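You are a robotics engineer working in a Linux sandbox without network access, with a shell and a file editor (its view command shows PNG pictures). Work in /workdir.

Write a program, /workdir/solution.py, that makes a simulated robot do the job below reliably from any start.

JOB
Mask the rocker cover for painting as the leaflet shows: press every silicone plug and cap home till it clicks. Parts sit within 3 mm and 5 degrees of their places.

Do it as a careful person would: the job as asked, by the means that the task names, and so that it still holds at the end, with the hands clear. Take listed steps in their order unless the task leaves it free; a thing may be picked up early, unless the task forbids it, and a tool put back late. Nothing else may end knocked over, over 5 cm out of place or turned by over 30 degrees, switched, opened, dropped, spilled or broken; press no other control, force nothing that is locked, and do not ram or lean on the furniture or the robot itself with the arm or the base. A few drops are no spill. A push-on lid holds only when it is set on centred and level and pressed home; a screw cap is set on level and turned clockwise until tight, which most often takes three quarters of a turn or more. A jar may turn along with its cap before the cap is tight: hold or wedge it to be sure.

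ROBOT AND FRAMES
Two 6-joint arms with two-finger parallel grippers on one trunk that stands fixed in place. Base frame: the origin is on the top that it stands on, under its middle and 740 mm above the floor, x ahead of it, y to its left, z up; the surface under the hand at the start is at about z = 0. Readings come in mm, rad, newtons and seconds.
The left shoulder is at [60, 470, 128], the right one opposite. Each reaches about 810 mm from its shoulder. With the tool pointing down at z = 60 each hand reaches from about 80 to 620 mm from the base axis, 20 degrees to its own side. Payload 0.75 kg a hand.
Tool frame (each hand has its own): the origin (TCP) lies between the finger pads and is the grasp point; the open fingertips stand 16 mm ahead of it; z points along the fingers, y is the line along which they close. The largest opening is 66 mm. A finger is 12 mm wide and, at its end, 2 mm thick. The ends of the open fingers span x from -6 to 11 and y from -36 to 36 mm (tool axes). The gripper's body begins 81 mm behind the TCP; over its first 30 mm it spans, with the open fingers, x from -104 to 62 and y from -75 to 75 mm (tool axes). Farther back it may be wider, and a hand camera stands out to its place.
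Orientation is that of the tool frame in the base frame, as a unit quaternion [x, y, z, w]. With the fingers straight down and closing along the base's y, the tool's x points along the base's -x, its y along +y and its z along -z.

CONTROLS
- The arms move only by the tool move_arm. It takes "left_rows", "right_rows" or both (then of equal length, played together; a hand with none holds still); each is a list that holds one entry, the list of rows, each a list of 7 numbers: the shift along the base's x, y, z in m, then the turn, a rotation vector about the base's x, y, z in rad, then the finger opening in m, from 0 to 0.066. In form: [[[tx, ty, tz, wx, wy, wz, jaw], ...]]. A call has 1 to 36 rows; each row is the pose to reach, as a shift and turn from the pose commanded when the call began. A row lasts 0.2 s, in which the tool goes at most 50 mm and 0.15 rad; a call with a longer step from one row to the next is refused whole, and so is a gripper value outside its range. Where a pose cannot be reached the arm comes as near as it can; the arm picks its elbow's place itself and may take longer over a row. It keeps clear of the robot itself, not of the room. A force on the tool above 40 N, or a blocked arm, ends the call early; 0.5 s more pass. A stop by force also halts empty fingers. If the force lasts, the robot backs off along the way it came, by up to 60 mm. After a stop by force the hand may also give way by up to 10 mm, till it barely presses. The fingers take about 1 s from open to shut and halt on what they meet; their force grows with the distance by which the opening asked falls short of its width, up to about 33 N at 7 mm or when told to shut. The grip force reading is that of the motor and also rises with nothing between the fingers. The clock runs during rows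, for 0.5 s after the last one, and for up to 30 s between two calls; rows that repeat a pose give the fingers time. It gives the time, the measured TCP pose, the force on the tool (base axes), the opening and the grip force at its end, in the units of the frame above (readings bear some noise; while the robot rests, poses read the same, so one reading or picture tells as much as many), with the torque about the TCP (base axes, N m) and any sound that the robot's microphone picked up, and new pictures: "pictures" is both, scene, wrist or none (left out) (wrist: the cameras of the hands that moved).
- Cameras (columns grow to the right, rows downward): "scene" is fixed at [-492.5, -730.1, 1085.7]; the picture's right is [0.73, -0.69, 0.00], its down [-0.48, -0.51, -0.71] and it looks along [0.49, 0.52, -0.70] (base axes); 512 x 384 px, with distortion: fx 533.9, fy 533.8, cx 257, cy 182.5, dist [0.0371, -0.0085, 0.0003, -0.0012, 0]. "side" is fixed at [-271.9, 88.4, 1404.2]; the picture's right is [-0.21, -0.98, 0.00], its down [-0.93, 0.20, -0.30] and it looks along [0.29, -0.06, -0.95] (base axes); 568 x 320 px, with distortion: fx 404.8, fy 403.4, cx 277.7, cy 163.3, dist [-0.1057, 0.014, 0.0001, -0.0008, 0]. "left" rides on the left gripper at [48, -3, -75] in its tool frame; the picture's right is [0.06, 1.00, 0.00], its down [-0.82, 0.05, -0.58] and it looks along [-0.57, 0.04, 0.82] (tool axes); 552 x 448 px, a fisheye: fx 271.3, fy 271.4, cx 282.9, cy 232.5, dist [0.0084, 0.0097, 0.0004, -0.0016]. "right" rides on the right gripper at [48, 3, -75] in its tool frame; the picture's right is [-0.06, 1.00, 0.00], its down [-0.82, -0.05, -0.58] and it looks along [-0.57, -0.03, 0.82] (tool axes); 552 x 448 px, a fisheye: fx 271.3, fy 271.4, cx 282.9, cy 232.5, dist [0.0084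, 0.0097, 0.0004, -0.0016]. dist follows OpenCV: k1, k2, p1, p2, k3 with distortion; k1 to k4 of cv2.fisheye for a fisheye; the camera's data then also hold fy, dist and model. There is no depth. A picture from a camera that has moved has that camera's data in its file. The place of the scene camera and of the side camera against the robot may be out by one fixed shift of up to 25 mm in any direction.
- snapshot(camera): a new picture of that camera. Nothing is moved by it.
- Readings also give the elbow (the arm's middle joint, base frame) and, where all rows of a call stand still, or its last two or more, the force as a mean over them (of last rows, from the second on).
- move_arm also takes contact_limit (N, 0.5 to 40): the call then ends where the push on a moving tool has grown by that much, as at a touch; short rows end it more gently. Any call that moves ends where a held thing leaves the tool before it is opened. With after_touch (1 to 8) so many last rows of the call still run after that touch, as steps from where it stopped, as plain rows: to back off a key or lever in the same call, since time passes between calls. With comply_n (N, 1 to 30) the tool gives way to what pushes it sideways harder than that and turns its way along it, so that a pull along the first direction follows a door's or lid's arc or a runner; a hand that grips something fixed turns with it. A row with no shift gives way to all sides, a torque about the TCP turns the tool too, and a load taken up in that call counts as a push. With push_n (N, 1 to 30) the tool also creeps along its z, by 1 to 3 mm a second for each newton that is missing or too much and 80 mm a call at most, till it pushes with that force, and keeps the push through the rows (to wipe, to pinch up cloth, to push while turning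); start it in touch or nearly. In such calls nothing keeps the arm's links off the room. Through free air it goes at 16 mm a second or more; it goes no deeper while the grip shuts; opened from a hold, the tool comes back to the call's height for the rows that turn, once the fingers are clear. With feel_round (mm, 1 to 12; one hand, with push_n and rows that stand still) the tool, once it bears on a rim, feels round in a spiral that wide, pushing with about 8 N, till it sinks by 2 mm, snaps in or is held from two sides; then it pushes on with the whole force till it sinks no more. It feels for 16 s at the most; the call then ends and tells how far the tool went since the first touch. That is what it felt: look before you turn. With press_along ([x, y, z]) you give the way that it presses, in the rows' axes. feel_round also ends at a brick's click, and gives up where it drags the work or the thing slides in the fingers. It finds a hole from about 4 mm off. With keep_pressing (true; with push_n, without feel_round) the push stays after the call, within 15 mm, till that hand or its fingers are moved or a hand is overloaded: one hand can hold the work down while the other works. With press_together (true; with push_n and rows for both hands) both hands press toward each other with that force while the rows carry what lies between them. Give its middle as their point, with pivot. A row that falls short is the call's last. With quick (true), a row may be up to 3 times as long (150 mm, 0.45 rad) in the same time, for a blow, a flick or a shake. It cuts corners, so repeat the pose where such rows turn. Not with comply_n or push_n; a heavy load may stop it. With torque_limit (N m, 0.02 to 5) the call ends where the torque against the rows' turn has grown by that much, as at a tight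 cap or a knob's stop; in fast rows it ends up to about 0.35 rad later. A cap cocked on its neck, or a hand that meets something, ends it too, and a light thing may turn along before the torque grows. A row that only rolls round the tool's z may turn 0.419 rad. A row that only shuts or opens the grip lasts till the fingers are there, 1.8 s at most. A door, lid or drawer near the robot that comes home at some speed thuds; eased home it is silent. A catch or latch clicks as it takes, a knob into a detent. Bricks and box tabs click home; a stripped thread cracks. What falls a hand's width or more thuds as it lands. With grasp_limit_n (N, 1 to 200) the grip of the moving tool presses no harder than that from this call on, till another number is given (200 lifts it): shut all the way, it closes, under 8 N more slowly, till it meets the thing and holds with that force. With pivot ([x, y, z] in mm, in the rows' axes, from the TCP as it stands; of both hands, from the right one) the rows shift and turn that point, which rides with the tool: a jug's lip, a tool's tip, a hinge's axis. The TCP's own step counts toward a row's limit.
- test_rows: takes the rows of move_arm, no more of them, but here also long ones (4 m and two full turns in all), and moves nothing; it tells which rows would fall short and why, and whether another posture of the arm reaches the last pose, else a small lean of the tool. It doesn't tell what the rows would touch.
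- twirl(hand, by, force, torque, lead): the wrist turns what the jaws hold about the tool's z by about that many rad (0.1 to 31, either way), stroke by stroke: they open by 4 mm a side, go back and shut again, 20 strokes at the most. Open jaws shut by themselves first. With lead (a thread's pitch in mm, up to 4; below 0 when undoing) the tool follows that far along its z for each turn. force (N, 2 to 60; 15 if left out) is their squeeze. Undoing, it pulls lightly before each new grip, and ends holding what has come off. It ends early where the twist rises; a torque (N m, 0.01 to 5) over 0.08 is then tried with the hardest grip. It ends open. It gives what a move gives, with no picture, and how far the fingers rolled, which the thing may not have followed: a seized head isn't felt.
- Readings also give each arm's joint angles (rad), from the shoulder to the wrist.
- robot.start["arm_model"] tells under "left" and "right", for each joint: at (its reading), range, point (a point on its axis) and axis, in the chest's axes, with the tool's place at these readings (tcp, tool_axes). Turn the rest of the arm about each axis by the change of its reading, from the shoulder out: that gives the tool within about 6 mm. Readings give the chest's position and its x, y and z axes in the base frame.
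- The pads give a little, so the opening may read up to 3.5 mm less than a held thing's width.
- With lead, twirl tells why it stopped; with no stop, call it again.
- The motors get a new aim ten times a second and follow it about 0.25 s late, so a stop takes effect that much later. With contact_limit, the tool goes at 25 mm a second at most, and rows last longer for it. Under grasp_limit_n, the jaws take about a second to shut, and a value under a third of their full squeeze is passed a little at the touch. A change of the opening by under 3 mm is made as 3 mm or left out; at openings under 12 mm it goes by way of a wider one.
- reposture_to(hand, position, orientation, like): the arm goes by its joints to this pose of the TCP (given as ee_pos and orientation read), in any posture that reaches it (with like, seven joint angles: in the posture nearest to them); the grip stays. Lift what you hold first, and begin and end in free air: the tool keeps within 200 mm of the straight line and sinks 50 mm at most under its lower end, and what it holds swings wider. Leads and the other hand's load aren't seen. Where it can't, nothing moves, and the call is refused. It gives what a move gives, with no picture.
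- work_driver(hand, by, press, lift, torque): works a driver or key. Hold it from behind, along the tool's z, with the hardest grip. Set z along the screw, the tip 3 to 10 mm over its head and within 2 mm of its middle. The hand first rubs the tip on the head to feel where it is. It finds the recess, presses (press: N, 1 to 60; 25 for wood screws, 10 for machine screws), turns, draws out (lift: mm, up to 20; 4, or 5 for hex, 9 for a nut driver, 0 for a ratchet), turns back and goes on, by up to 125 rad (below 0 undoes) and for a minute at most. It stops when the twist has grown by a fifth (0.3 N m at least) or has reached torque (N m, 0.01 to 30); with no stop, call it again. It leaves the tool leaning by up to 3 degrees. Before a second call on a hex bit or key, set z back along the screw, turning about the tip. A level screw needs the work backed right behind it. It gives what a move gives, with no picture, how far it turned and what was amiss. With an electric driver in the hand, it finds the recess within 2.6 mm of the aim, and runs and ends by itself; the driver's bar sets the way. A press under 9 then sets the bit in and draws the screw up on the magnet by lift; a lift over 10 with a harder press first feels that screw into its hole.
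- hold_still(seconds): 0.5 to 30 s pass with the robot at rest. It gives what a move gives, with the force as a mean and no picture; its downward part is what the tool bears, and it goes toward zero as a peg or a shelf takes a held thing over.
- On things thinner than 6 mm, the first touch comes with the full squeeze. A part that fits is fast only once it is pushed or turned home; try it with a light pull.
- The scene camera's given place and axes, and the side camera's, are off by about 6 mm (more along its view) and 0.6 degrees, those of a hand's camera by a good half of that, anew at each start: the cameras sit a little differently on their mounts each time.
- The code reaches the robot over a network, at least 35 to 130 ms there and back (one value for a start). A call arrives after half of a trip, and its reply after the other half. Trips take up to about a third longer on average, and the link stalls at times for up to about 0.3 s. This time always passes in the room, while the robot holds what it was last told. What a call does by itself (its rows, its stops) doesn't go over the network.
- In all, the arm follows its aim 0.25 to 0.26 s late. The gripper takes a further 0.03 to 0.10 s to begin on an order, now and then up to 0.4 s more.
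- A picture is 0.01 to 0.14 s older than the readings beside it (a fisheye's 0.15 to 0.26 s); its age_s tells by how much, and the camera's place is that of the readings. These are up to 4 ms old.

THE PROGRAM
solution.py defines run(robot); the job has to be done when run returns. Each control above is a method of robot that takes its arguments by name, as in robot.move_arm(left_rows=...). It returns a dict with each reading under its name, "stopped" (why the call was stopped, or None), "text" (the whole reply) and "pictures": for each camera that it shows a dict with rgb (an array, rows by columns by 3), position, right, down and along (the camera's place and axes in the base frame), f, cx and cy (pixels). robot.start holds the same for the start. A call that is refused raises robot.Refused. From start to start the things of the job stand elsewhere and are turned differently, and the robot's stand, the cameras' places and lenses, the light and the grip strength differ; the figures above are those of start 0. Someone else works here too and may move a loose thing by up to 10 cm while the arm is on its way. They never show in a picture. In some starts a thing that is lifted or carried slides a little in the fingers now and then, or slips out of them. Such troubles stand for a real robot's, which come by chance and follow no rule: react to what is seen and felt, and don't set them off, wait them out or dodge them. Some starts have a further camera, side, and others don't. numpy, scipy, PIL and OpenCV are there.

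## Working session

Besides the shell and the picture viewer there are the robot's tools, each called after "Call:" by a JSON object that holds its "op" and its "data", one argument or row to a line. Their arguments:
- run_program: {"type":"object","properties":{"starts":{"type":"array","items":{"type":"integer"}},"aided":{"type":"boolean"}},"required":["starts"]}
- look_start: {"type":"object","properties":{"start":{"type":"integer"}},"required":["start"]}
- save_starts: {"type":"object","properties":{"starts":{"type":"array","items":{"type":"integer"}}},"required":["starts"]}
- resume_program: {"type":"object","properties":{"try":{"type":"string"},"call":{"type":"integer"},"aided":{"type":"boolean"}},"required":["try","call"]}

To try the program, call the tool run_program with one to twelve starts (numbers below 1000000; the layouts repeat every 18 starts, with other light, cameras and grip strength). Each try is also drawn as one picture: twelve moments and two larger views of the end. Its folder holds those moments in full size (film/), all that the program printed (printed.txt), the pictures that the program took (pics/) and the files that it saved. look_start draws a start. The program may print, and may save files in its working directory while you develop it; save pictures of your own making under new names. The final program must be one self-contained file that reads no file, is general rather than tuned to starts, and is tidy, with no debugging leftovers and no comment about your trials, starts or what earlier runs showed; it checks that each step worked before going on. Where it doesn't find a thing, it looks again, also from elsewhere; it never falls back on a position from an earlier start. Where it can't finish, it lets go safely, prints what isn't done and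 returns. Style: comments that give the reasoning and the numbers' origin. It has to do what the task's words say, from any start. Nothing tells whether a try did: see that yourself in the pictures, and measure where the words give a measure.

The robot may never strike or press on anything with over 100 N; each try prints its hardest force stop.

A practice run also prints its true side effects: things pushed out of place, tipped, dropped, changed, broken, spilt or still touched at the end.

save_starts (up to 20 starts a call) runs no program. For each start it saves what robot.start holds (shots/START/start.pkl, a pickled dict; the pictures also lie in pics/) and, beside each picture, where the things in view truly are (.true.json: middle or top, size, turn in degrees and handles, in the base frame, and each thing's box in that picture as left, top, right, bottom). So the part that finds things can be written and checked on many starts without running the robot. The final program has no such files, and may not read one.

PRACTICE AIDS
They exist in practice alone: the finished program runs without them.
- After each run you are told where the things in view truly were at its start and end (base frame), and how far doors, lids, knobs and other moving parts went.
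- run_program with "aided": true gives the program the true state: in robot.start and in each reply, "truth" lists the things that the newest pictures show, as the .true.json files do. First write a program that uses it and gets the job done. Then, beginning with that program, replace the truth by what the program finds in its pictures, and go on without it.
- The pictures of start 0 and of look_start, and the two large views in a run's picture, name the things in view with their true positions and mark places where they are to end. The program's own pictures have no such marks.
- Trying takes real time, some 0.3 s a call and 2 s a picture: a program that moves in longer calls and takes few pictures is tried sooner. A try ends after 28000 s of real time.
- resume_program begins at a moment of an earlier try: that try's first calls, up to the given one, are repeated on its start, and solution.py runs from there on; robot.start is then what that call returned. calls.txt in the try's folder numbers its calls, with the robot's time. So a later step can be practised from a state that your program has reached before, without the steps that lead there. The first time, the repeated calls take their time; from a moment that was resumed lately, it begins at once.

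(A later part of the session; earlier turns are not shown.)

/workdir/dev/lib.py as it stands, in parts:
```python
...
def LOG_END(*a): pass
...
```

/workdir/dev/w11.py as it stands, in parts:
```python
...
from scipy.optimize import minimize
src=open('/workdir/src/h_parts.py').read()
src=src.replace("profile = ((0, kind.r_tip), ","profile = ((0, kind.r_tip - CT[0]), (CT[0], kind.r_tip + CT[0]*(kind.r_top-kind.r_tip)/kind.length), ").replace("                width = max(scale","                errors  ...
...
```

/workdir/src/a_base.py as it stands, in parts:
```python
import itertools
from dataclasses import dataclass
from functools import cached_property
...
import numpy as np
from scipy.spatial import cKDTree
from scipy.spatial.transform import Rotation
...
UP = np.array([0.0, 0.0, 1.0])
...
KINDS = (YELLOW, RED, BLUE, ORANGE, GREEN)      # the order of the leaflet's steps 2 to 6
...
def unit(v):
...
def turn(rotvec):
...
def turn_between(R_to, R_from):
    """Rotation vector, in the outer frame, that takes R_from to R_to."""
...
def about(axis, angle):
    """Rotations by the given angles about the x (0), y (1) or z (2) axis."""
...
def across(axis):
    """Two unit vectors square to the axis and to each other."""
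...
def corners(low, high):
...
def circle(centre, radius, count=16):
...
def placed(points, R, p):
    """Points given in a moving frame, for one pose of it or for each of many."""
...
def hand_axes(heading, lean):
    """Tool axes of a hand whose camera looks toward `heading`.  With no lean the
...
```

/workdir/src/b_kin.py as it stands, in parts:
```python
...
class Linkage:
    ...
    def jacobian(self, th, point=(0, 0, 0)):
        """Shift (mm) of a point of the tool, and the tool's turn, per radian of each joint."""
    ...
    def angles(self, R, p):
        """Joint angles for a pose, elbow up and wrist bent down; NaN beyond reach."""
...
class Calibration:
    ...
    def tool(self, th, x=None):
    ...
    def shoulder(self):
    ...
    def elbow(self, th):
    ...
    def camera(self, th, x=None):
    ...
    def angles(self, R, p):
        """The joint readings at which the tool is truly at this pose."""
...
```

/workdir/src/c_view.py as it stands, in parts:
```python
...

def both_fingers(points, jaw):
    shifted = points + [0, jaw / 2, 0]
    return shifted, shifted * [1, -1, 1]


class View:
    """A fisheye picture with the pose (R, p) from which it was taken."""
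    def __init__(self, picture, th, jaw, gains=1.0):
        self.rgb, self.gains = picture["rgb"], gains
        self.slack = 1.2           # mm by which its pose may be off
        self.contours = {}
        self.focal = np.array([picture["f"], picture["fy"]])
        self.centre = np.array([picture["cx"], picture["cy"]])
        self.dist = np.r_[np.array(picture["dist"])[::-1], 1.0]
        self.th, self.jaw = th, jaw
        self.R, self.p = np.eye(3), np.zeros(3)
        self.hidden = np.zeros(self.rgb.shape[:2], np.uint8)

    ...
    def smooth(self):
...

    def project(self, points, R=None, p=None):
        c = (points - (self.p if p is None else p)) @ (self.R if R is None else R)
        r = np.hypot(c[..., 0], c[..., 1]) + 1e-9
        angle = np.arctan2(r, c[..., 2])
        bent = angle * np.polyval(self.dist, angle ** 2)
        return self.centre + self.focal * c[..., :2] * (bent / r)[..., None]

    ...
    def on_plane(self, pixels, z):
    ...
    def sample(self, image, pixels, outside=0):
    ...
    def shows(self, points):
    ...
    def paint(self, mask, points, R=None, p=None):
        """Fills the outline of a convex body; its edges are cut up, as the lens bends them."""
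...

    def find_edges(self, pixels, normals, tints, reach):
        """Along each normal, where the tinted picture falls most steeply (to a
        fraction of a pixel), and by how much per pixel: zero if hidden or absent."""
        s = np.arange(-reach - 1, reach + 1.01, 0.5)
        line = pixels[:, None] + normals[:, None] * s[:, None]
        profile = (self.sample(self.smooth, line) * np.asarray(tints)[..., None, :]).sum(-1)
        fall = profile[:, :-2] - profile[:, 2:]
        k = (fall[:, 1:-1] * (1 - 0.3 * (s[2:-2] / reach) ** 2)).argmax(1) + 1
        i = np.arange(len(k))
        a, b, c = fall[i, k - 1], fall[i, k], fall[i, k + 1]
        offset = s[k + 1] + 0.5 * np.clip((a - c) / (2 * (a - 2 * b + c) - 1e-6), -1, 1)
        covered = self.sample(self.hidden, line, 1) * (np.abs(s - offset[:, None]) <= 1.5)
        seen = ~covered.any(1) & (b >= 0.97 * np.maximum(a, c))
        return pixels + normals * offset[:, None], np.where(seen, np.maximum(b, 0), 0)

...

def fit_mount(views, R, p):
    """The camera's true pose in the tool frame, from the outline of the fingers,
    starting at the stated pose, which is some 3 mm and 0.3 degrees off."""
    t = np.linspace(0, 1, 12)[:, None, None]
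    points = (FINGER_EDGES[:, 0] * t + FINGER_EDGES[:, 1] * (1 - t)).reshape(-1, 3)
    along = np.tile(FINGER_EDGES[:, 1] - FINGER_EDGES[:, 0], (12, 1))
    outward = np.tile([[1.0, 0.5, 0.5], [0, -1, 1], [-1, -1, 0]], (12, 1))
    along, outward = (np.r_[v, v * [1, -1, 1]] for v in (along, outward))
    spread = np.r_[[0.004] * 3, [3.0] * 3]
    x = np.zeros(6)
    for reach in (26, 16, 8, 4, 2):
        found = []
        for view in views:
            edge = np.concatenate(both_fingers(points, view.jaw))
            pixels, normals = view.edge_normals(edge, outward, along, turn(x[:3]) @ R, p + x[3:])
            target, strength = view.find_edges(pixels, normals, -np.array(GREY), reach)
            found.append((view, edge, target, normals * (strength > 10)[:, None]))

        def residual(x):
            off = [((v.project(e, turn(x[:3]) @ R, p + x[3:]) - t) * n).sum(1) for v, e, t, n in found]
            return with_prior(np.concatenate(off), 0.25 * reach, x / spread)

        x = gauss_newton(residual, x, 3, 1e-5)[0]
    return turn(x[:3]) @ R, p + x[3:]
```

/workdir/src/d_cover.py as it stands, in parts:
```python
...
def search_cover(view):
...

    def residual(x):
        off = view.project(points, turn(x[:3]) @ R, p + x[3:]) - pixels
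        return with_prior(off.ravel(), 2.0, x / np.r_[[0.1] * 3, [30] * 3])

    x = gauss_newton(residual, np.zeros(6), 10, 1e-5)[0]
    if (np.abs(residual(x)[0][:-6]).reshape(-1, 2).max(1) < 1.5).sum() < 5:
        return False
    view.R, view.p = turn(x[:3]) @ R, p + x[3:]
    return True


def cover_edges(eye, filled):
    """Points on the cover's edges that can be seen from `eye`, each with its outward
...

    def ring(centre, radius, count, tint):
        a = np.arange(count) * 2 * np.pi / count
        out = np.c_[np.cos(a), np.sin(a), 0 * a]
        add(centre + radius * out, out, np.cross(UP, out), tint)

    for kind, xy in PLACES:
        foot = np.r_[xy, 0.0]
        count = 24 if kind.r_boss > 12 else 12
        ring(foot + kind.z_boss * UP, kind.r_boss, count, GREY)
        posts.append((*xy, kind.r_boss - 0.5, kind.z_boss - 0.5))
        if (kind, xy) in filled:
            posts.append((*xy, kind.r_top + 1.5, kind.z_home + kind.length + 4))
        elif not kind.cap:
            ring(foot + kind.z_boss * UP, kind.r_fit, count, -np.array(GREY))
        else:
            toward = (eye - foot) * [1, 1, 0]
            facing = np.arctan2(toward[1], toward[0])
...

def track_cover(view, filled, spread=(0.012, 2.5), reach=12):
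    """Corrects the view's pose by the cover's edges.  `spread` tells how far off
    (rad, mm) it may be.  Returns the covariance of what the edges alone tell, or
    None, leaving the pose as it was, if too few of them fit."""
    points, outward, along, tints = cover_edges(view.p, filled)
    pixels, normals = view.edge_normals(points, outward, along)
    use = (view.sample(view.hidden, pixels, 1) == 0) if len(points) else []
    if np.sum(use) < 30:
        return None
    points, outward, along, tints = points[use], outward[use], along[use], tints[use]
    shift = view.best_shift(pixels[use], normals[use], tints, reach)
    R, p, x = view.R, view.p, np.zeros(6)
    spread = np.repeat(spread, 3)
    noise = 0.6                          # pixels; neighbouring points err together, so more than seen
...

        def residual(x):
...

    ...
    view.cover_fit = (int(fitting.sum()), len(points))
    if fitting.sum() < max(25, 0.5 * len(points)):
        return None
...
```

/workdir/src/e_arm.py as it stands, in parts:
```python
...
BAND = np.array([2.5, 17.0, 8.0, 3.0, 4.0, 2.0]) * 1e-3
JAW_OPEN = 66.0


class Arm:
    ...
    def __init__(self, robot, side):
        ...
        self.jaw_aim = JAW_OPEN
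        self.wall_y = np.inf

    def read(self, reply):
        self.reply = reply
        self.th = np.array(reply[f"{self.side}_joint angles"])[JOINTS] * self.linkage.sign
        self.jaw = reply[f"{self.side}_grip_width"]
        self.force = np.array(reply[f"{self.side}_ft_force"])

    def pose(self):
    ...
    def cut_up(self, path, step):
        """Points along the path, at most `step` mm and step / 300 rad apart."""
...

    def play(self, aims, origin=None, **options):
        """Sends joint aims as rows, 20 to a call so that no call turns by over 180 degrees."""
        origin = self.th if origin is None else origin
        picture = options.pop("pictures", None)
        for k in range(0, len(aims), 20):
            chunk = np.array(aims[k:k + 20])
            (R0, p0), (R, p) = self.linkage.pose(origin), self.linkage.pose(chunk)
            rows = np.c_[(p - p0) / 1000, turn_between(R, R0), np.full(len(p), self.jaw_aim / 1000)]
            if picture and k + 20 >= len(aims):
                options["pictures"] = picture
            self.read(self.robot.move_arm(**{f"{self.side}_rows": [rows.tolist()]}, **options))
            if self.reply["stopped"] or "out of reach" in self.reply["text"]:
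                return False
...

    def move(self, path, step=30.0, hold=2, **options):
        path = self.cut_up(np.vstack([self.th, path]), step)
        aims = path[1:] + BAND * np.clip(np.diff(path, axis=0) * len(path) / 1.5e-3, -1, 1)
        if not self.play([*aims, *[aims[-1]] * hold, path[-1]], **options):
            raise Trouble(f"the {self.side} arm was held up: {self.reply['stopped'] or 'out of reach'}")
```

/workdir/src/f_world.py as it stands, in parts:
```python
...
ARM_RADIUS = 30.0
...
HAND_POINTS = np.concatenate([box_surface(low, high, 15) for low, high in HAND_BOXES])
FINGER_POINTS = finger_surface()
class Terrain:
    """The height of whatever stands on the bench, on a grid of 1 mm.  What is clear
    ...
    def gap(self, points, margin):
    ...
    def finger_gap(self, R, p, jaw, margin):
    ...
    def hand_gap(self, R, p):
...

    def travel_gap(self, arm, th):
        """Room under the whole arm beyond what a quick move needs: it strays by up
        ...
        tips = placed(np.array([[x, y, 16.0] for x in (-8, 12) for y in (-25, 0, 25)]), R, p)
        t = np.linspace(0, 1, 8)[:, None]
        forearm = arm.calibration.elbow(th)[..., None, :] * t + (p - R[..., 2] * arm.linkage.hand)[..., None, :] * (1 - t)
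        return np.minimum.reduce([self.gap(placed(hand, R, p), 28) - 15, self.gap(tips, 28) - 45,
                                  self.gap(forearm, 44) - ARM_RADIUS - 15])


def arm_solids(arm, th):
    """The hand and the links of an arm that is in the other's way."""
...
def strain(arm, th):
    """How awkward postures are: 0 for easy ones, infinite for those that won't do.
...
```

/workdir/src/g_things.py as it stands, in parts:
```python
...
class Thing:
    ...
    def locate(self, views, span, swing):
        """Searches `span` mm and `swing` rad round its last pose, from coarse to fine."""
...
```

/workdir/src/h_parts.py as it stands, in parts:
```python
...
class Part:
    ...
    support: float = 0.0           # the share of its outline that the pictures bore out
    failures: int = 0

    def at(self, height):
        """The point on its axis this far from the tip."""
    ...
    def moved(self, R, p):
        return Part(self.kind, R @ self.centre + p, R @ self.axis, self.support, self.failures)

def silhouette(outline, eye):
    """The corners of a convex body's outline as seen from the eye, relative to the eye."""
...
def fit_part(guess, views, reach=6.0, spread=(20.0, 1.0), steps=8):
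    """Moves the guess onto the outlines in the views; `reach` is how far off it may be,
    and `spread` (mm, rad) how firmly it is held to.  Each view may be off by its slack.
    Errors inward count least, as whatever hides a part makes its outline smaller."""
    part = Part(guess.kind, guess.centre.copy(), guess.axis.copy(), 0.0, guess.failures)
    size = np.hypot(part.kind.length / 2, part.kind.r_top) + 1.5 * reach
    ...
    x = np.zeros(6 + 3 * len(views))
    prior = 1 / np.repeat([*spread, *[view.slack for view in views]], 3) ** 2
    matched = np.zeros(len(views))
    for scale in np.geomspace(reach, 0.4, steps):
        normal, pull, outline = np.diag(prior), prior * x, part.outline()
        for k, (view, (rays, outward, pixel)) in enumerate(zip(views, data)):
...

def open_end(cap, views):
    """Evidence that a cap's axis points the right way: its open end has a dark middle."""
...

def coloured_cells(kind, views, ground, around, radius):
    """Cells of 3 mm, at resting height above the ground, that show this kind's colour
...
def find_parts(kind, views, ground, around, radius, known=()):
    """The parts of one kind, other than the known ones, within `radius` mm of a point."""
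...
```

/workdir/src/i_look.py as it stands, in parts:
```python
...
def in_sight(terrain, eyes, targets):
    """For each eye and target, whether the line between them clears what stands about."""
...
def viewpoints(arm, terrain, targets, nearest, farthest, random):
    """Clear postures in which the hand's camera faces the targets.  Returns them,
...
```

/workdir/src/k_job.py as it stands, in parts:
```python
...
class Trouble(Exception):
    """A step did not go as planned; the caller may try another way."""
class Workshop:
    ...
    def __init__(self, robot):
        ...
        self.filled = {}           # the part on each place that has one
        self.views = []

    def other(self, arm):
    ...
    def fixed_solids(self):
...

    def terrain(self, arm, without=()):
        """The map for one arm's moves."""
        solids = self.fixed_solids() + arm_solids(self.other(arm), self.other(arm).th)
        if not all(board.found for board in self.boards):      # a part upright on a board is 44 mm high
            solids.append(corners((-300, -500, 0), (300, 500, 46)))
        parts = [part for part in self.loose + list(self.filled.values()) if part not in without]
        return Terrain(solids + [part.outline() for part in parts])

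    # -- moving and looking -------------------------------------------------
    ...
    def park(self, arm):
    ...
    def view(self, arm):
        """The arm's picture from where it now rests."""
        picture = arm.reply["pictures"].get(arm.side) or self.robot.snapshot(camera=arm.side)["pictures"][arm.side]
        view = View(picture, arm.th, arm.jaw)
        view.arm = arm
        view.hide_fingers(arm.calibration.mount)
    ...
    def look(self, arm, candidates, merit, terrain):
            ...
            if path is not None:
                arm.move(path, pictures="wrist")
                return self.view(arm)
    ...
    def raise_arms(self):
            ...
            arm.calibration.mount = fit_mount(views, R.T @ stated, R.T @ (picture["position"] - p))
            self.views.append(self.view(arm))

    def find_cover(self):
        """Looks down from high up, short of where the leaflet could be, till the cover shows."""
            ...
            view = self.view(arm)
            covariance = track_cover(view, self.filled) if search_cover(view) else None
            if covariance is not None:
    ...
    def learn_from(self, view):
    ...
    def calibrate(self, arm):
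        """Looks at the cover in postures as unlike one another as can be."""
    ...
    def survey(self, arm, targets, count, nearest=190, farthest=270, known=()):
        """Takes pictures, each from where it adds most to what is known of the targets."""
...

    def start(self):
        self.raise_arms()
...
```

```bash
cd /workdir; cp -r src src_v1; python3 - <<'E'
def sub(path,*pairs):
    s=open(path).read()
    for a,b in pairs:
        assert s.count(a)==1,(path,a,s.count(a))
        s=s.replace(a,b)
    open(path,'w').write(s)
sub('src/c_view.py',
('        self.slack = 1.2           # mm by which its pose may be off\n',
 '        self.covariance = np.diag(np.repeat([0.004, 0.9], 3) ** 2)     # of a calibrated pose: rad, mm\n'),
('    def project(self, points, R=None, p=None):',
'''    def doubt(self, point):
        """Covariance of where this view puts a point, from the doubt about its own pose."""
        jac = np.c_[np.cross(np.eye(3), point - self.p).T, np.eye(3)]
        return jac @ self.covariance @ jac.T + 0.1 ** 2 * np.eye(3)

    def project(self, points, R=None, p=None):'''),
('def fit_mount(views, R, p):',
'''def white_balance(view):
    """Gains that give the bench, which fills the top of this picture, its usual colour."""
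    pixels = view.rgb[20:150][view.hidden[20:150] == 0] + 1.0
    return np.array([0.383, 0.341, 0.276]) / np.median(pixels / pixels.sum(1, keepdims=True), 0)


def fit_mount(views, R, p):'''))
sub('src/d_cover.py',
('        count = 24 if kind.r_boss > 12 else 12\n',
 '        count = int(np.clip(300 * kind.r_boss / np.linalg.norm(eye - foot - kind.z_boss * UP), 12, 36))\n'),
('def track_cover(view, filled, spread=(0.012, 2.5), reach=12):','def track_cover(view, cover, filled, spread=(0.012, 2.5), least=0.5):'),
('if too few of them fit."""\n    points, outward, along, tints = cover_edges(view.p, filled)\n',
 'if under the `least` share of them fit."""\n    points, outward, along, tints = cover_edges((view.p - cover.p) @ cover.R, filled)\n'
 '    points, outward, along = placed(points, cover.R, cover.p), outward @ cover.R.T, along @ cover.R.T\n'),
('(view.sample(view.hidden, pixels, 1) == 0) if len','(view.sample(view.hidden + view.colours, pixels, 1) == 0) if len'),
('np.sum(use) < 30','np.sum(use) < 25'),
('tints, reach)\n    R, p, x','tints, 12)\n    R, p, x'),
('max(25, 0.5 * len(points))','max(20, least * len(points))'),
('    view.R, view.p = turn(x[:3]) @ R, p + x[3:]\n    return np.linalg.inv(info -','    view.R, view.p, view.covariance = turn(x[:3]) @ R, p + x[3:], np.linalg.inv(info)\n    return np.linalg.inv(info -'))
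sub('src/h_parts.py',
('    failures: int = 0\n','    failures: int = 0\n    end_seen: bool = False         # whether a close look has told a cap\'s open end\n'),
('return Part(self.kind, R @ self.centre + p, R @ self.axis, self.support, self.failures)','return replace(self, centre=R @ self.centre + p, axis=R @ self.axis)'),
('Each view may be off by its slack.','Each view may be a little off, too.'),
('part = Part(guess.kind, guess.centre.copy(), guess.axis.copy(), 0.0, guess.failures)','part = replace(guess)'),
('    prior = 1 / np.repeat([*spread, *[view.slack for view in views]], 3) ** 2\n',
 '    prior = np.linalg.inv(block_diag(np.diag(np.repeat(spread, 3) ** 2), *[view.doubt(part.centre) for view in views]))\n'),
('np.diag(prior), prior * x, part.outline()','prior.copy(), prior @ x, part.outline()'))
sub('src/a_base.py',('from dataclasses import dataclass','from dataclasses import dataclass, replace'),
('from scipy.spatial import cKDTree','from scipy.linalg import block_diag\nfrom scipy.optimize import linear_sum_assignment\nfrom scipy.spatial import cKDTree'))
s=open('src/h_parts.py').read()
a=s.index('def open_end'); b=s.index('def coloured_cells')
s=s[:a]+'''def end_in_view(cap, view):
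    """Whether the end of a cap that faces the camera is the open one; None if it can't be
    told.  The closed end is an even face; the open one is darker within its rim."""
    sign = np.sign(cap.axis @ (view.p - cap.centre))
    end = cap.centre + sign * cap.kind.length / 2 * cap.axis
    ring = circle((0, 0, 0), cap.kind.r_top, 16)[:, :2] @ np.array(across(cap.axis))
    inner = end + np.concatenate([0.15 * ring, 0.35 * ring, 0.55 * ring])
    if not view.shows(inner).all():
        return None
    channel = np.argmax(cap.kind.tint)
    body = np.zeros_like(view.hidden)
    view.paint(body, silhouette(cap.outline(), view.p)[::2] + view.p)
    values = view.sample(view.smooth, view.project(inner))[:, channel]
    darkness = np.percentile(values, 25) / np.percentile(view.smooth[body > 0, channel], 60)
    unevenness = values.std() / values.mean()
    LOG_END(cap, view, sign, darkness, unevenness)
    return darkness < 0.3 or unevenness > 0.1


def strangers(view, known, around, radius):
    """The area (mm2) of coloured patches near a point that no known part accounts for."""
    mask = np.zeros_like(view.hidden)
    for part in known:
        if np.linalg.norm(part.centre - around) < radius + 90:
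            view.paint(mask, silhouette(part.outline(), view.p)[::2] + view.p)
    mask = (view.colours > 0) & (cv2.dilate(mask, np.ones((13, 13), np.uint8)) == 0)
    rows, cols = np.nonzero(cv2.morphologyEx(mask.astype(np.uint8), cv2.MORPH_OPEN, np.ones((5, 5), np.uint8)))
    near = np.linalg.norm(view.on_plane(np.c_[cols, rows], around[2]) - around, axis=1) < radius
    return near.sum() * (np.linalg.norm(view.p - around) / view.focal[0]) ** 2


'''+s[b:]
open('src/h_parts.py','w').write(s)

sub('src/e_arm.py',
('JAW_OPEN = 66.0\n','''# How hard each joint pulls toward its aim, N m per rad, measured by pressing on the bench.
STIFFNESS = np.array([115.0, 170.0, 350.0, 25.0, 57.0, 10.0])
JAW_OPEN = 66.0
PAD = np.array([2.0, 0.0, 13.0])       # the point between the pads' ends at which parts are held
'''),
('        self.wall_y = np.inf\n','        self.wall_y = np.inf\n        self.gains = 1.0           # its camera\'s white balance\n        self.setbacks = []         # postures in which something went wrong\n'),
('        self.force = np.array(reply[f"{self.side}_ft_force"])\n',''),
('''    def play(self, aims, origin=None, **options):
        """Sends joint aims as rows, 20 to a call so that no call turns by over 180 degrees."""
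        origin = self.th if origin is None else origin
        picture = options.pop("pictures", None)
        for k in range(0, len(aims), 20):
            chunk = np.array(aims[k:k + 20])
            (R0, p0), (R, p) = self.linkage.pose(origin), self.linkage.pose(chunk)
            rows = np.c_[(p - p0) / 1000, turn_between(R, R0), np.full(len(p), self.jaw_aim / 1000)]
            if picture and k + 20 >= len(aims):
                options["pictures"] = picture
            self.read(self.robot.move_arm(**{f"{self.side}_rows": [rows.tolist()]}, **options))
''','''    def rows(self, aims, origin):
        (R0, p0), (R, p) = self.linkage.pose(origin), self.linkage.pose(np.array(aims))
        rows = np.c_[(p - p0) / 1000, turn_between(R, R0), np.full(len(p), self.jaw_aim / 1000)]
        return {f"{self.side}_rows": [rows.tolist()]}

    def can_reach(self, path):
        return "every row is in reach" in self.robot.test_rows(**self.rows(path, self.th))["text"]

    def play(self, aims, origin=None, picture=False):
        """Sends joint aims as rows, 20 to a call so that no call turns by over 180 degrees."""
        origin = self.th if origin is None else origin
        for k in range(0, len(aims), 20):
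            chunk = aims[k:k + 20]
            options = {"pictures": "wrist"} if picture and k + 20 >= len(aims) else {}
            self.read(self.robot.move_arm(**self.rows(chunk, origin), **options))
'''),
('def move(self, path, step=30.0, hold=2, **options):','def move(self, path, step=30.0, hold=2, picture=False):'),
('path[-1]], **options):','path[-1]], picture=picture):'))
open('src/e_arm.py','a').write('''
    def line(self, R, p):
        """Postures along the straight way to a pose."""
        R0, p0 = self.pose()
        t = np.linspace(0, 1, int(np.linalg.norm(p - p0) / 10) + 2)[1:, None]
        path = self.calibration.angles(turn(t * turn_between(R, R0)) @ R0, p0 + t * (p - p0))
        if not np.isfinite(path).all():
            raise Trouble(f"the {self.side} arm cannot reach")
        return path

    def miss(self, R, p, point=PAD):
        """How far a point of the tool is from where it would be in that pose."""
        R0, p0 = self.pose()
        return p + R @ point - p0 - R0 @ point

    def trim(self, R, p, point=PAD, tolerance=0.3):
        """Takes out a small sideways miss with the three joints that have little friction."""
        easy = [0, 3, 4]
        for _ in range(3):
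            miss = self.miss(R, p, point)
            if not tolerance < np.linalg.norm(miss[:2]) < 6:
                return
            jac = self.linkage.jacobian(self.th, point)[:3, easy] * [[1], [1], [0.2]]
            goal = self.th.copy()
            goal[easy] += np.linalg.solve(jac.T @ jac + 20 ** 2 * np.eye(3), jac.T @ (miss * [1, 1, 0.2]))
            self.move([goal], hold=1)

    def grip(self, opening):
        self.jaw_aim = min(opening, JAW_OPEN)
        self.play([self.th] * 2)

    def press(self, R, p, point, forces):
        """Goes down to this pose and pushes harder and harder, till a click is heard.
        The joints are springs, so each is led by the torque that a straight push asks of it;
        aiming the tool lower instead would skew the push and drag the cover."""
        path = self.cut_up(np.vstack([self.th, self.line(R, p)]), 2.5)
        aims = path[1:] + BAND * np.clip((path[-1] - path[0]) / 1.5e-3, -1, 1)
        lead = -self.linkage.jacobian(path[-1], point)[2] / 1000 / STIFFNESS
        going, aim = self.play(aims), aims[-1]
        LOG_PRESS(self, 0, R, p, point)
        for force in forces:
            if "snap" in self.reply["text"] or not going:
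                break
            ramp = np.linspace(aim, aims[-1] + force * lead, 4)[[1, 2, 3, 3, 3]]
            going, aim = self.play(ramp, aim), ramp[-1]
            LOG_PRESS(self, force, R, p, point)
        clicked = "snap" in self.reply["text"]
        if going:
            self.play(np.linspace(aim, self.th, 5)[1:], aim)
        return clicked or "snap" in self.reply["text"]
''')
sub('src/f_world.py',
('''        t = np.linspace(0, 1, 8)[:, None]
        forearm = arm.calibration.elbow(th)[..., None, :] * t + (p - R[..., 2] * arm.linkage.hand)[..., None, :] * (1 - t)
        return np.minimum.reduce([self.gap(placed(hand, R, p), 28) - 15, self.gap(tips, 28) - 45,
                                  self.gap(forearm, 44) - ARM_RADIUS - 15])
''','''        return np.minimum.reduce([self.gap(placed(hand, R, p), 28) - 15, self.gap(tips, 28) - 45,
                                  self.forearm_gap(arm, th) - 15])
'''),
('    def travel_gap(self, arm, th):','''    def forearm_gap(self, arm, th):
        R, p = arm.calibration.tool(th)
        wrist, t = p - R[..., 2] * arm.linkage.hand, np.linspace(0, 1, 8)[:, None]
        return self.gap(arm.calibration.elbow(th)[..., None, :] * t + wrist[..., None, :] * (1 - t), 44) - ARM_RADIUS

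    def travel_gap(self, arm, th):'''))
E
cat > src/j_grip.py <<'E'
# ---------------------------------------------------------------------------
# Choosing how to take a part, and how to stand over a place.  A part is pinched
# across its top end.  Its slant in the fingers is also the hand's lean when it is
# seated, so a lying part is taken with a lean one way and seated with one the other.
# ---------------------------------------------------------------------------
LEANS = np.radians(np.arange(-45, 61, 5.0))        # beyond these the hand meets the bench
HEADINGS = np.radians(np.arange(0, 360, 12.0))
LET_GO = 8.0                                       # mm by which the jaws open beyond a part


@dataclass
class Room:
    """Two maps: of what must not be touched, and of that together with the loose parts."""
    firm: Terrain
    cluttered: Terrain

    def awkwardness(self, arm, R, p, narrow, wide):
        """The cost of tool poses in which the jaws go between two openings: about 1 for each
        thing that is tight, more if a loose part gets nudged, infinite for one that won't do."""
        th = arm.calibration.angles(R, p)
        cost = strain(arm, th) + 0.3 * strain(arm, arm.calibration.angles(R, p + 60 * UP))
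        for setback in arm.setbacks:
            cost += 2.5 * np.exp(-np.nan_to_num(((th - setback) ** 2).sum(1)) / 0.35 ** 2)
        ok = np.flatnonzero(np.isfinite(cost))
        hand = np.minimum(self.cluttered.hand_gap(R[ok], p[ok]), self.cluttered.forearm_gap(arm, th[ok]))
        cost[ok] += np.where(hand > 4, np.maximum(0, 1.4 - hand / 10), np.inf)
        ok = np.flatnonzero(np.isfinite(cost))
        R, p = R[ok], p[ok]
        firm = np.minimum(self.firm.finger_gap(R, p, wide, 1), self.firm.finger_gap(R, p, narrow, 0))
        tight, nudge = (np.clip(-self.cluttered.finger_gap(R, p, wide, margin), 0, 8) / 8 for margin in (3, 1))
        cost[ok] += np.where(firm > 0, 0.7 * tight + 4 * np.sqrt(nudge), np.inf)
        return cost


def grasps(arm, part, room):
    """Ways to take a part: their costs, tool poses and openings, and the part's slant
    in the fingers, which is NaN if it can only be laid down again from that hold."""
    kind, axis = part.kind, part.axis
    level = unit(np.cross(UP, axis) + [1e-9, 0, 0])
    around = circle((0, 0, 0), 1.0, 24)[:, :2] @ np.array([level, np.cross(axis, level)])
    pinches = [(around[np.abs(around[:, 2]) < 0.2], kind.length - depth, 2 * kind.r_top) for depth in (6, 9)]
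    if abs(axis[2]) < 0.3:         # end to end, for a part that lies along a wall
        pinches.append((np.array([[1.0], [-1.0]]) * np.cross(level, UP), kind.length / 2, kind.length + 2))
    found = []
    for (y, height, width), clear in itertools.product(pinches, (4.5, 2.5)):
        x = unit(np.cross(y, UP))
        R = (np.stack([x, y, np.cross(x, y)], -1)[:, None] @ hand_axes(0.0, LEANS)).reshape(-1, 3, 3)
        p = part.at(height) - R @ PAD
        jaw = min(width + 2 * clear, JAW_OPEN)
        # Where the fingertips would meet the ground, they take the part higher up.
        lift = np.maximum(0, 0.6 - np.minimum(room.firm.finger_gap(R, p, jaw, 1), room.firm.finger_gap(R, p, width - 4, 0)))
        overlap = part.at(height)[2] - placed(FINGER_POINTS, R, p)[..., 2].min(1) - lift
        p = p + lift[:, None] * UP
        cost = room.awkwardness(arm, R, p, width - 4, jaw) + 0.1 * lift + 0.2 * (4.5 - clear)
        cost += np.where(overlap > 2.5, 0.02 * (kind.length - height), np.inf)
        slant = np.arctan2(-R[..., 0] @ axis, -R[..., 2] @ axis) + (np.nan if height == kind.length / 2 else 0)
        found.append((cost, R, p, np.full(len(p), jaw), slant))
    return [np.concatenate(column) for column in zip(*found)]


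def hold_of(part, R, p):
    """The part in the frame of the tool."""
    return part.moved(R.T, -R.T @ p)


def seatings(arm, hold, home, room):
    """Costs and tool poses, for all headings, that put a held part's tip at `home`, upright."""
    x = unit(np.cross([0, 1, 0], hold.axis))
    upright = np.array([x, np.cross(hold.axis, x), hold.axis])
    R = about(2, HEADINGS) @ upright
    p = home - R @ hold.at(0)
    return room.awkwardness(arm, R, p, 2 * hold.kind.r_top - 4, 2 * hold.kind.r_top + LET_GO), R, p


def seating_costs(arm, kind, home, room):
    """For each of the LEANS as slant, the cost of the best heading.  Upright pushes are the
    stiffest, and a tip on the camera's side of the fingers is best seen."""
    costs = []
    for slant in LEANS:
        axis = np.array([-np.sin(slant), 0, -np.cos(slant)])
        hold = Part(kind, PAD - (kind.length / 2 - 7) * axis, axis)
        costs.append(np.sort(seatings(arm, hold, home, room)[0])[:3].mean() + 0.8 * (slant - 0.3) ** 2)
    return np.minimum(costs, 99)


def cost_at(slant, costs):
    return np.nan_to_num(np.interp(slant, LEANS, costs, left=99, right=99), nan=99)


def resting_leans(kind, axes):
    """For parts held with these axes (tool frame): how far from lying at rest each would
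    be (rad) at each lean that the bench allows.  A plug lies with its wide end higher."""
    rise = np.arcsin(np.clip(axes @ hand_axes(0.0, LEANS[1:-1])[:, 2].T, -1, 1))
    return np.abs(rise - np.arctan2(kind.r_top - kind.r_tip, kind.length))


def layings(arm, hold, room, random):
    """Costs and tool poses that lay a held part on a bare spot of the bench."""
    n = 1500
    spots = np.c_[random.uniform(-140, 260, n), np.sign(arm.linkage.shoulder[1]) * random.uniform(100, 430, n), np.zeros(n)]
    spots = spots[room.cluttered.height(spots, 40) == 0]
    off_rest = resting_leans(hold.kind, hold.axis)
    lean = random.choice(np.flatnonzero(off_rest < off_rest.min() + 0.1), len(spots))
    R = hand_axes(random.choice(HEADINGS, len(spots)), LEANS[1:-1][lean])
    p = spots - R @ hold.centre
    p[:, 2] -= placed(np.r_[hold.outline(), FINGER_POINTS], R, p)[..., 2].min(1) - 1.0
    width = np.ptp(hold.outline()[:, 1])
    return room.awkwardness(arm, R, p, width - 4, width + LET_GO) + 3 * off_rest[lean], R, p


def watch_postures(watcher, terrain, screens, R, p, target, holder_eye, random):
    """Postures in which the other hand's camera sees a part that is held in the pose (R, p),
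    and their merits.  It should look across the line of sight of the holder's own camera."""
    th, eyes, shown = viewpoints(watcher, terrain, target[None], 130, 290, random)
    rays, distance = unit(eyes - target), np.linalg.norm(eyes - target, axis=1)
    hand = placed(np.concatenate([HAND_POINTS, *both_fingers(FINGER_POINTS, 20.0)]), R, p) - target
    along = rays @ hand.T
    aside = np.sqrt(np.maximum((hand ** 2).sum(1) - along ** 2, 0)) + 99 * (along < 25)
    free = np.clip(aside.min(1) / 30, 0, 1) * shown[:, 0] * in_sight(screens, eyes, target[None])[:, 0]
    crosswise = np.abs(np.cross(unit(rays * [1, 1, 0]), unit((holder_eye - target) * [1, 1, 0]))[:, 2])
    # From 20 to 45 degrees up, both a part's tilt and the rims of the bores show well.
    elevation = 1 - 2 * np.maximum(0, np.abs(rays[:, 2] - 0.52) - 0.17)
    return th, 3 * free * (0.45 + 0.55 * crosswise) * elevation * (180 / np.maximum(distance, 180))
E
python3 - <<'E'
exec(open('/dev/stdin').read()) if 0 else None
def sub(path,*pairs):
    s=open(path).read()
    for a,b in pairs:
        assert s.count(a)>=1,(path,a,s.count(a))
        s=s.replace(a,b)
    open(path,'w').write(s)
sub('/workdir/src/k_job.py',
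('pictures="wrist"','picture=True'),
('track_cover(view, self.filled)','track_cover(view, self.cover, self.filled)'),
('''    def terrain(self, arm, without=()):
        """The map for one arm's moves."""
        solids = self.fixed_solids() + arm_solids(self.other(arm), self.other(arm).th)
        if not all(board.found for board in self.boards):      # a part upright on a board is 44 mm high
            solids.append(corners((-300, -500, 0), (300, 500, 46)))
        parts = [part for part in self.loose + list(self.filled.values()) if part not in without]
        return Terrain(solids + [part.outline() for part in parts])
''','''    def terrain(self, arm, parts=None, postures=None):
        """The map for one arm's moves, with these loose parts and the other arm in these postures."""
        other = self.other(arm)
        solids = self.fixed_solids()
        for th in [other.th] if postures is None else postures:
            solids += arm_solids(other, th)
        if not self.surveyed:      # a part upright on a board is 44 mm high
            solids.append(corners((-300, -500, 0), (300, 500, 46)))
        parts = [*(self.loose if parts is None else parts), *self.filled.values()]
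        return Terrain(solids + [part.outline() for part in parts])

    def room(self, arm, without=None):
        return Room(self.terrain(arm, []), self.terrain(arm, [part for part in self.loose if part is not without]))
'''),
('        self.views = []\n','        self.views = []            # the pictures of the first look round\n        self.surveyed = False\n'),
('''        picture = arm.reply["pictures"].get(arm.side) or self.robot.snapshot(camera=arm.side)["pictures"][arm.side]
        view = View(picture, arm.th, arm.jaw)
''','''        if arm.side not in arm.reply["pictures"]:
            arm.read(self.robot.snapshot(camera=arm.side))
        view = View(arm.reply["pictures"].pop(arm.side), arm.th, arm.jaw, arm.gains)
'''),
('''            self.views.append(self.view(arm))

    def find_cover''','''            arm.home_view = self.view(arm)
            arm.gains = arm.home_view.gains = white_balance(arm.home_view)
            self.views.append(arm.home_view)

    def find_cover'''))
s=open('/workdir/src/k_job.py').read()
s=s[:s.index('    def start(self):')]+'''    def locate(self, thing, views, span, swing):
        """Finds a big thing in those views that show most of where it last was."""
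        outline = placed(thing.edges[:, :3], thing.R, thing.p)
        views = sorted(views, key=lambda v: -v.shows(outline).sum() / np.sqrt(np.linalg.norm(v.p - thing.p)))
        return thing.locate(views[:8], span, swing)

    def take_stock(self, views, around, radius):
        """Brings the list of loose parts up to date within `radius` mm of a point."""
        for part in list(self.loose):
            showing = [view for view in views if view.shows(part.outline()).mean() > 0.6]
            if np.linalg.norm((part.centre - around)[:2]) < radius and len(showing) >= 2:
                self.loose.remove(part)
                fit = fit_part(part, showing, 3.0)
                self.loose += [fit] if fit.support > 0.55 else []
        # The leaflet shows parts in their colours, so it is walled off.
        ground = Terrain(self.fixed_solids() + [solid + 500 * UP for solid in self.leaflet.solids()])
        for kind in KINDS:
            if any((kind, xy) not in self.filled for xy in kind.places):
                self.loose += find_parts(kind, views, ground, around, radius, [*self.loose, *self.filled.values()])

    def start(self):
        """Calibrates both arms on the cover, and maps the bench on both sides of it."""
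        self.raise_arms()
        self.find_cover()
        sides = []
        for arm, side in zip(self.arms, (1, -1)):
            self.calibrate(arm)
            cells = np.array([(x, side * y, 15.0) for x in range(-130, 171, 30) for y in range(180, 441, 30)])
            sides.append((self.survey(arm, cells, 7), cells.mean(0)))
            for view in sides[-1][0]:
                self.learn_from(view)
            self.park(arm)
        for view in self.views:
            view.R, view.p = view.arm.calibration.camera(view.th)
            view.covariance = CALIBRATED
        for board in self.boards:
            self.locate(board, self.views, (40, 40), 0.3)
        self.locate(self.leaflet, self.views, (70, 150), 0.3)
        self.corner.locate([self.arms[0].home_view], (90, 120), 0)
        self.arms[0].wall_y = self.corner.p[1]
        for views, middle in sides:
            self.take_stock(views, middle, 300)
        self.surveyed = True
'''
open('/workdir/src/k_job.py','w').write(s)
sub('/workdir/src/c_view.py',('np.diag(np.repeat([0.004, 0.9], 3) ** 2)     # of a calibrated pose: rad, mm','CALIBRATED'),
('\n\n\ndef both_fingers','\nCALIBRATED = np.diag(np.repeat([0.004, 0.9], 3) ** 2)      # covariance (rad, mm) of a pose got from the joints\n\n\ndef both_fingers'))
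E
grep -n "heard" runs/01[0-4]*/printed.txt | head -5; grep -rn "snapshot" runs/01[0-4]*/calls.txt | head -2
```

```text
runs/012_start7/printed.txt:30:press 20 [4.03, -2.0, 20.65] [ 1.49 79.36 62.42] (array([ 0., 80., 60.]), -119.0, 1) [ 0.  0. 34.] 26.9 ['heard: snap']
runs/012_start7/printed.txt:64:press 16 [0.15, 0.18, 11.31] [ 0.81 -0.2  60.41] (array([ 0.,  0., 60.]), -30.0, 3) [ 0.  0. 34.] 26.6 ['heard: snap']
runs/013_start7/printed.txt:160:press 16 [3.4, 6.46, 17.96] [ 47.82 -84.55  59.53] (array([ 48., -85.,  60.]), 100.0, 0) [-1.  0. 34.] 17.4 ['heard: snap']
runs/013_start7/printed.txt:241:press 16 [3.0, 5.04, 13.8] [ 46.36 -37.52  58.53] (array([ 47., -36.,  59.]), 102.0, 0) [-1. -1. 34.] 11.2 ['heard: snap']
```

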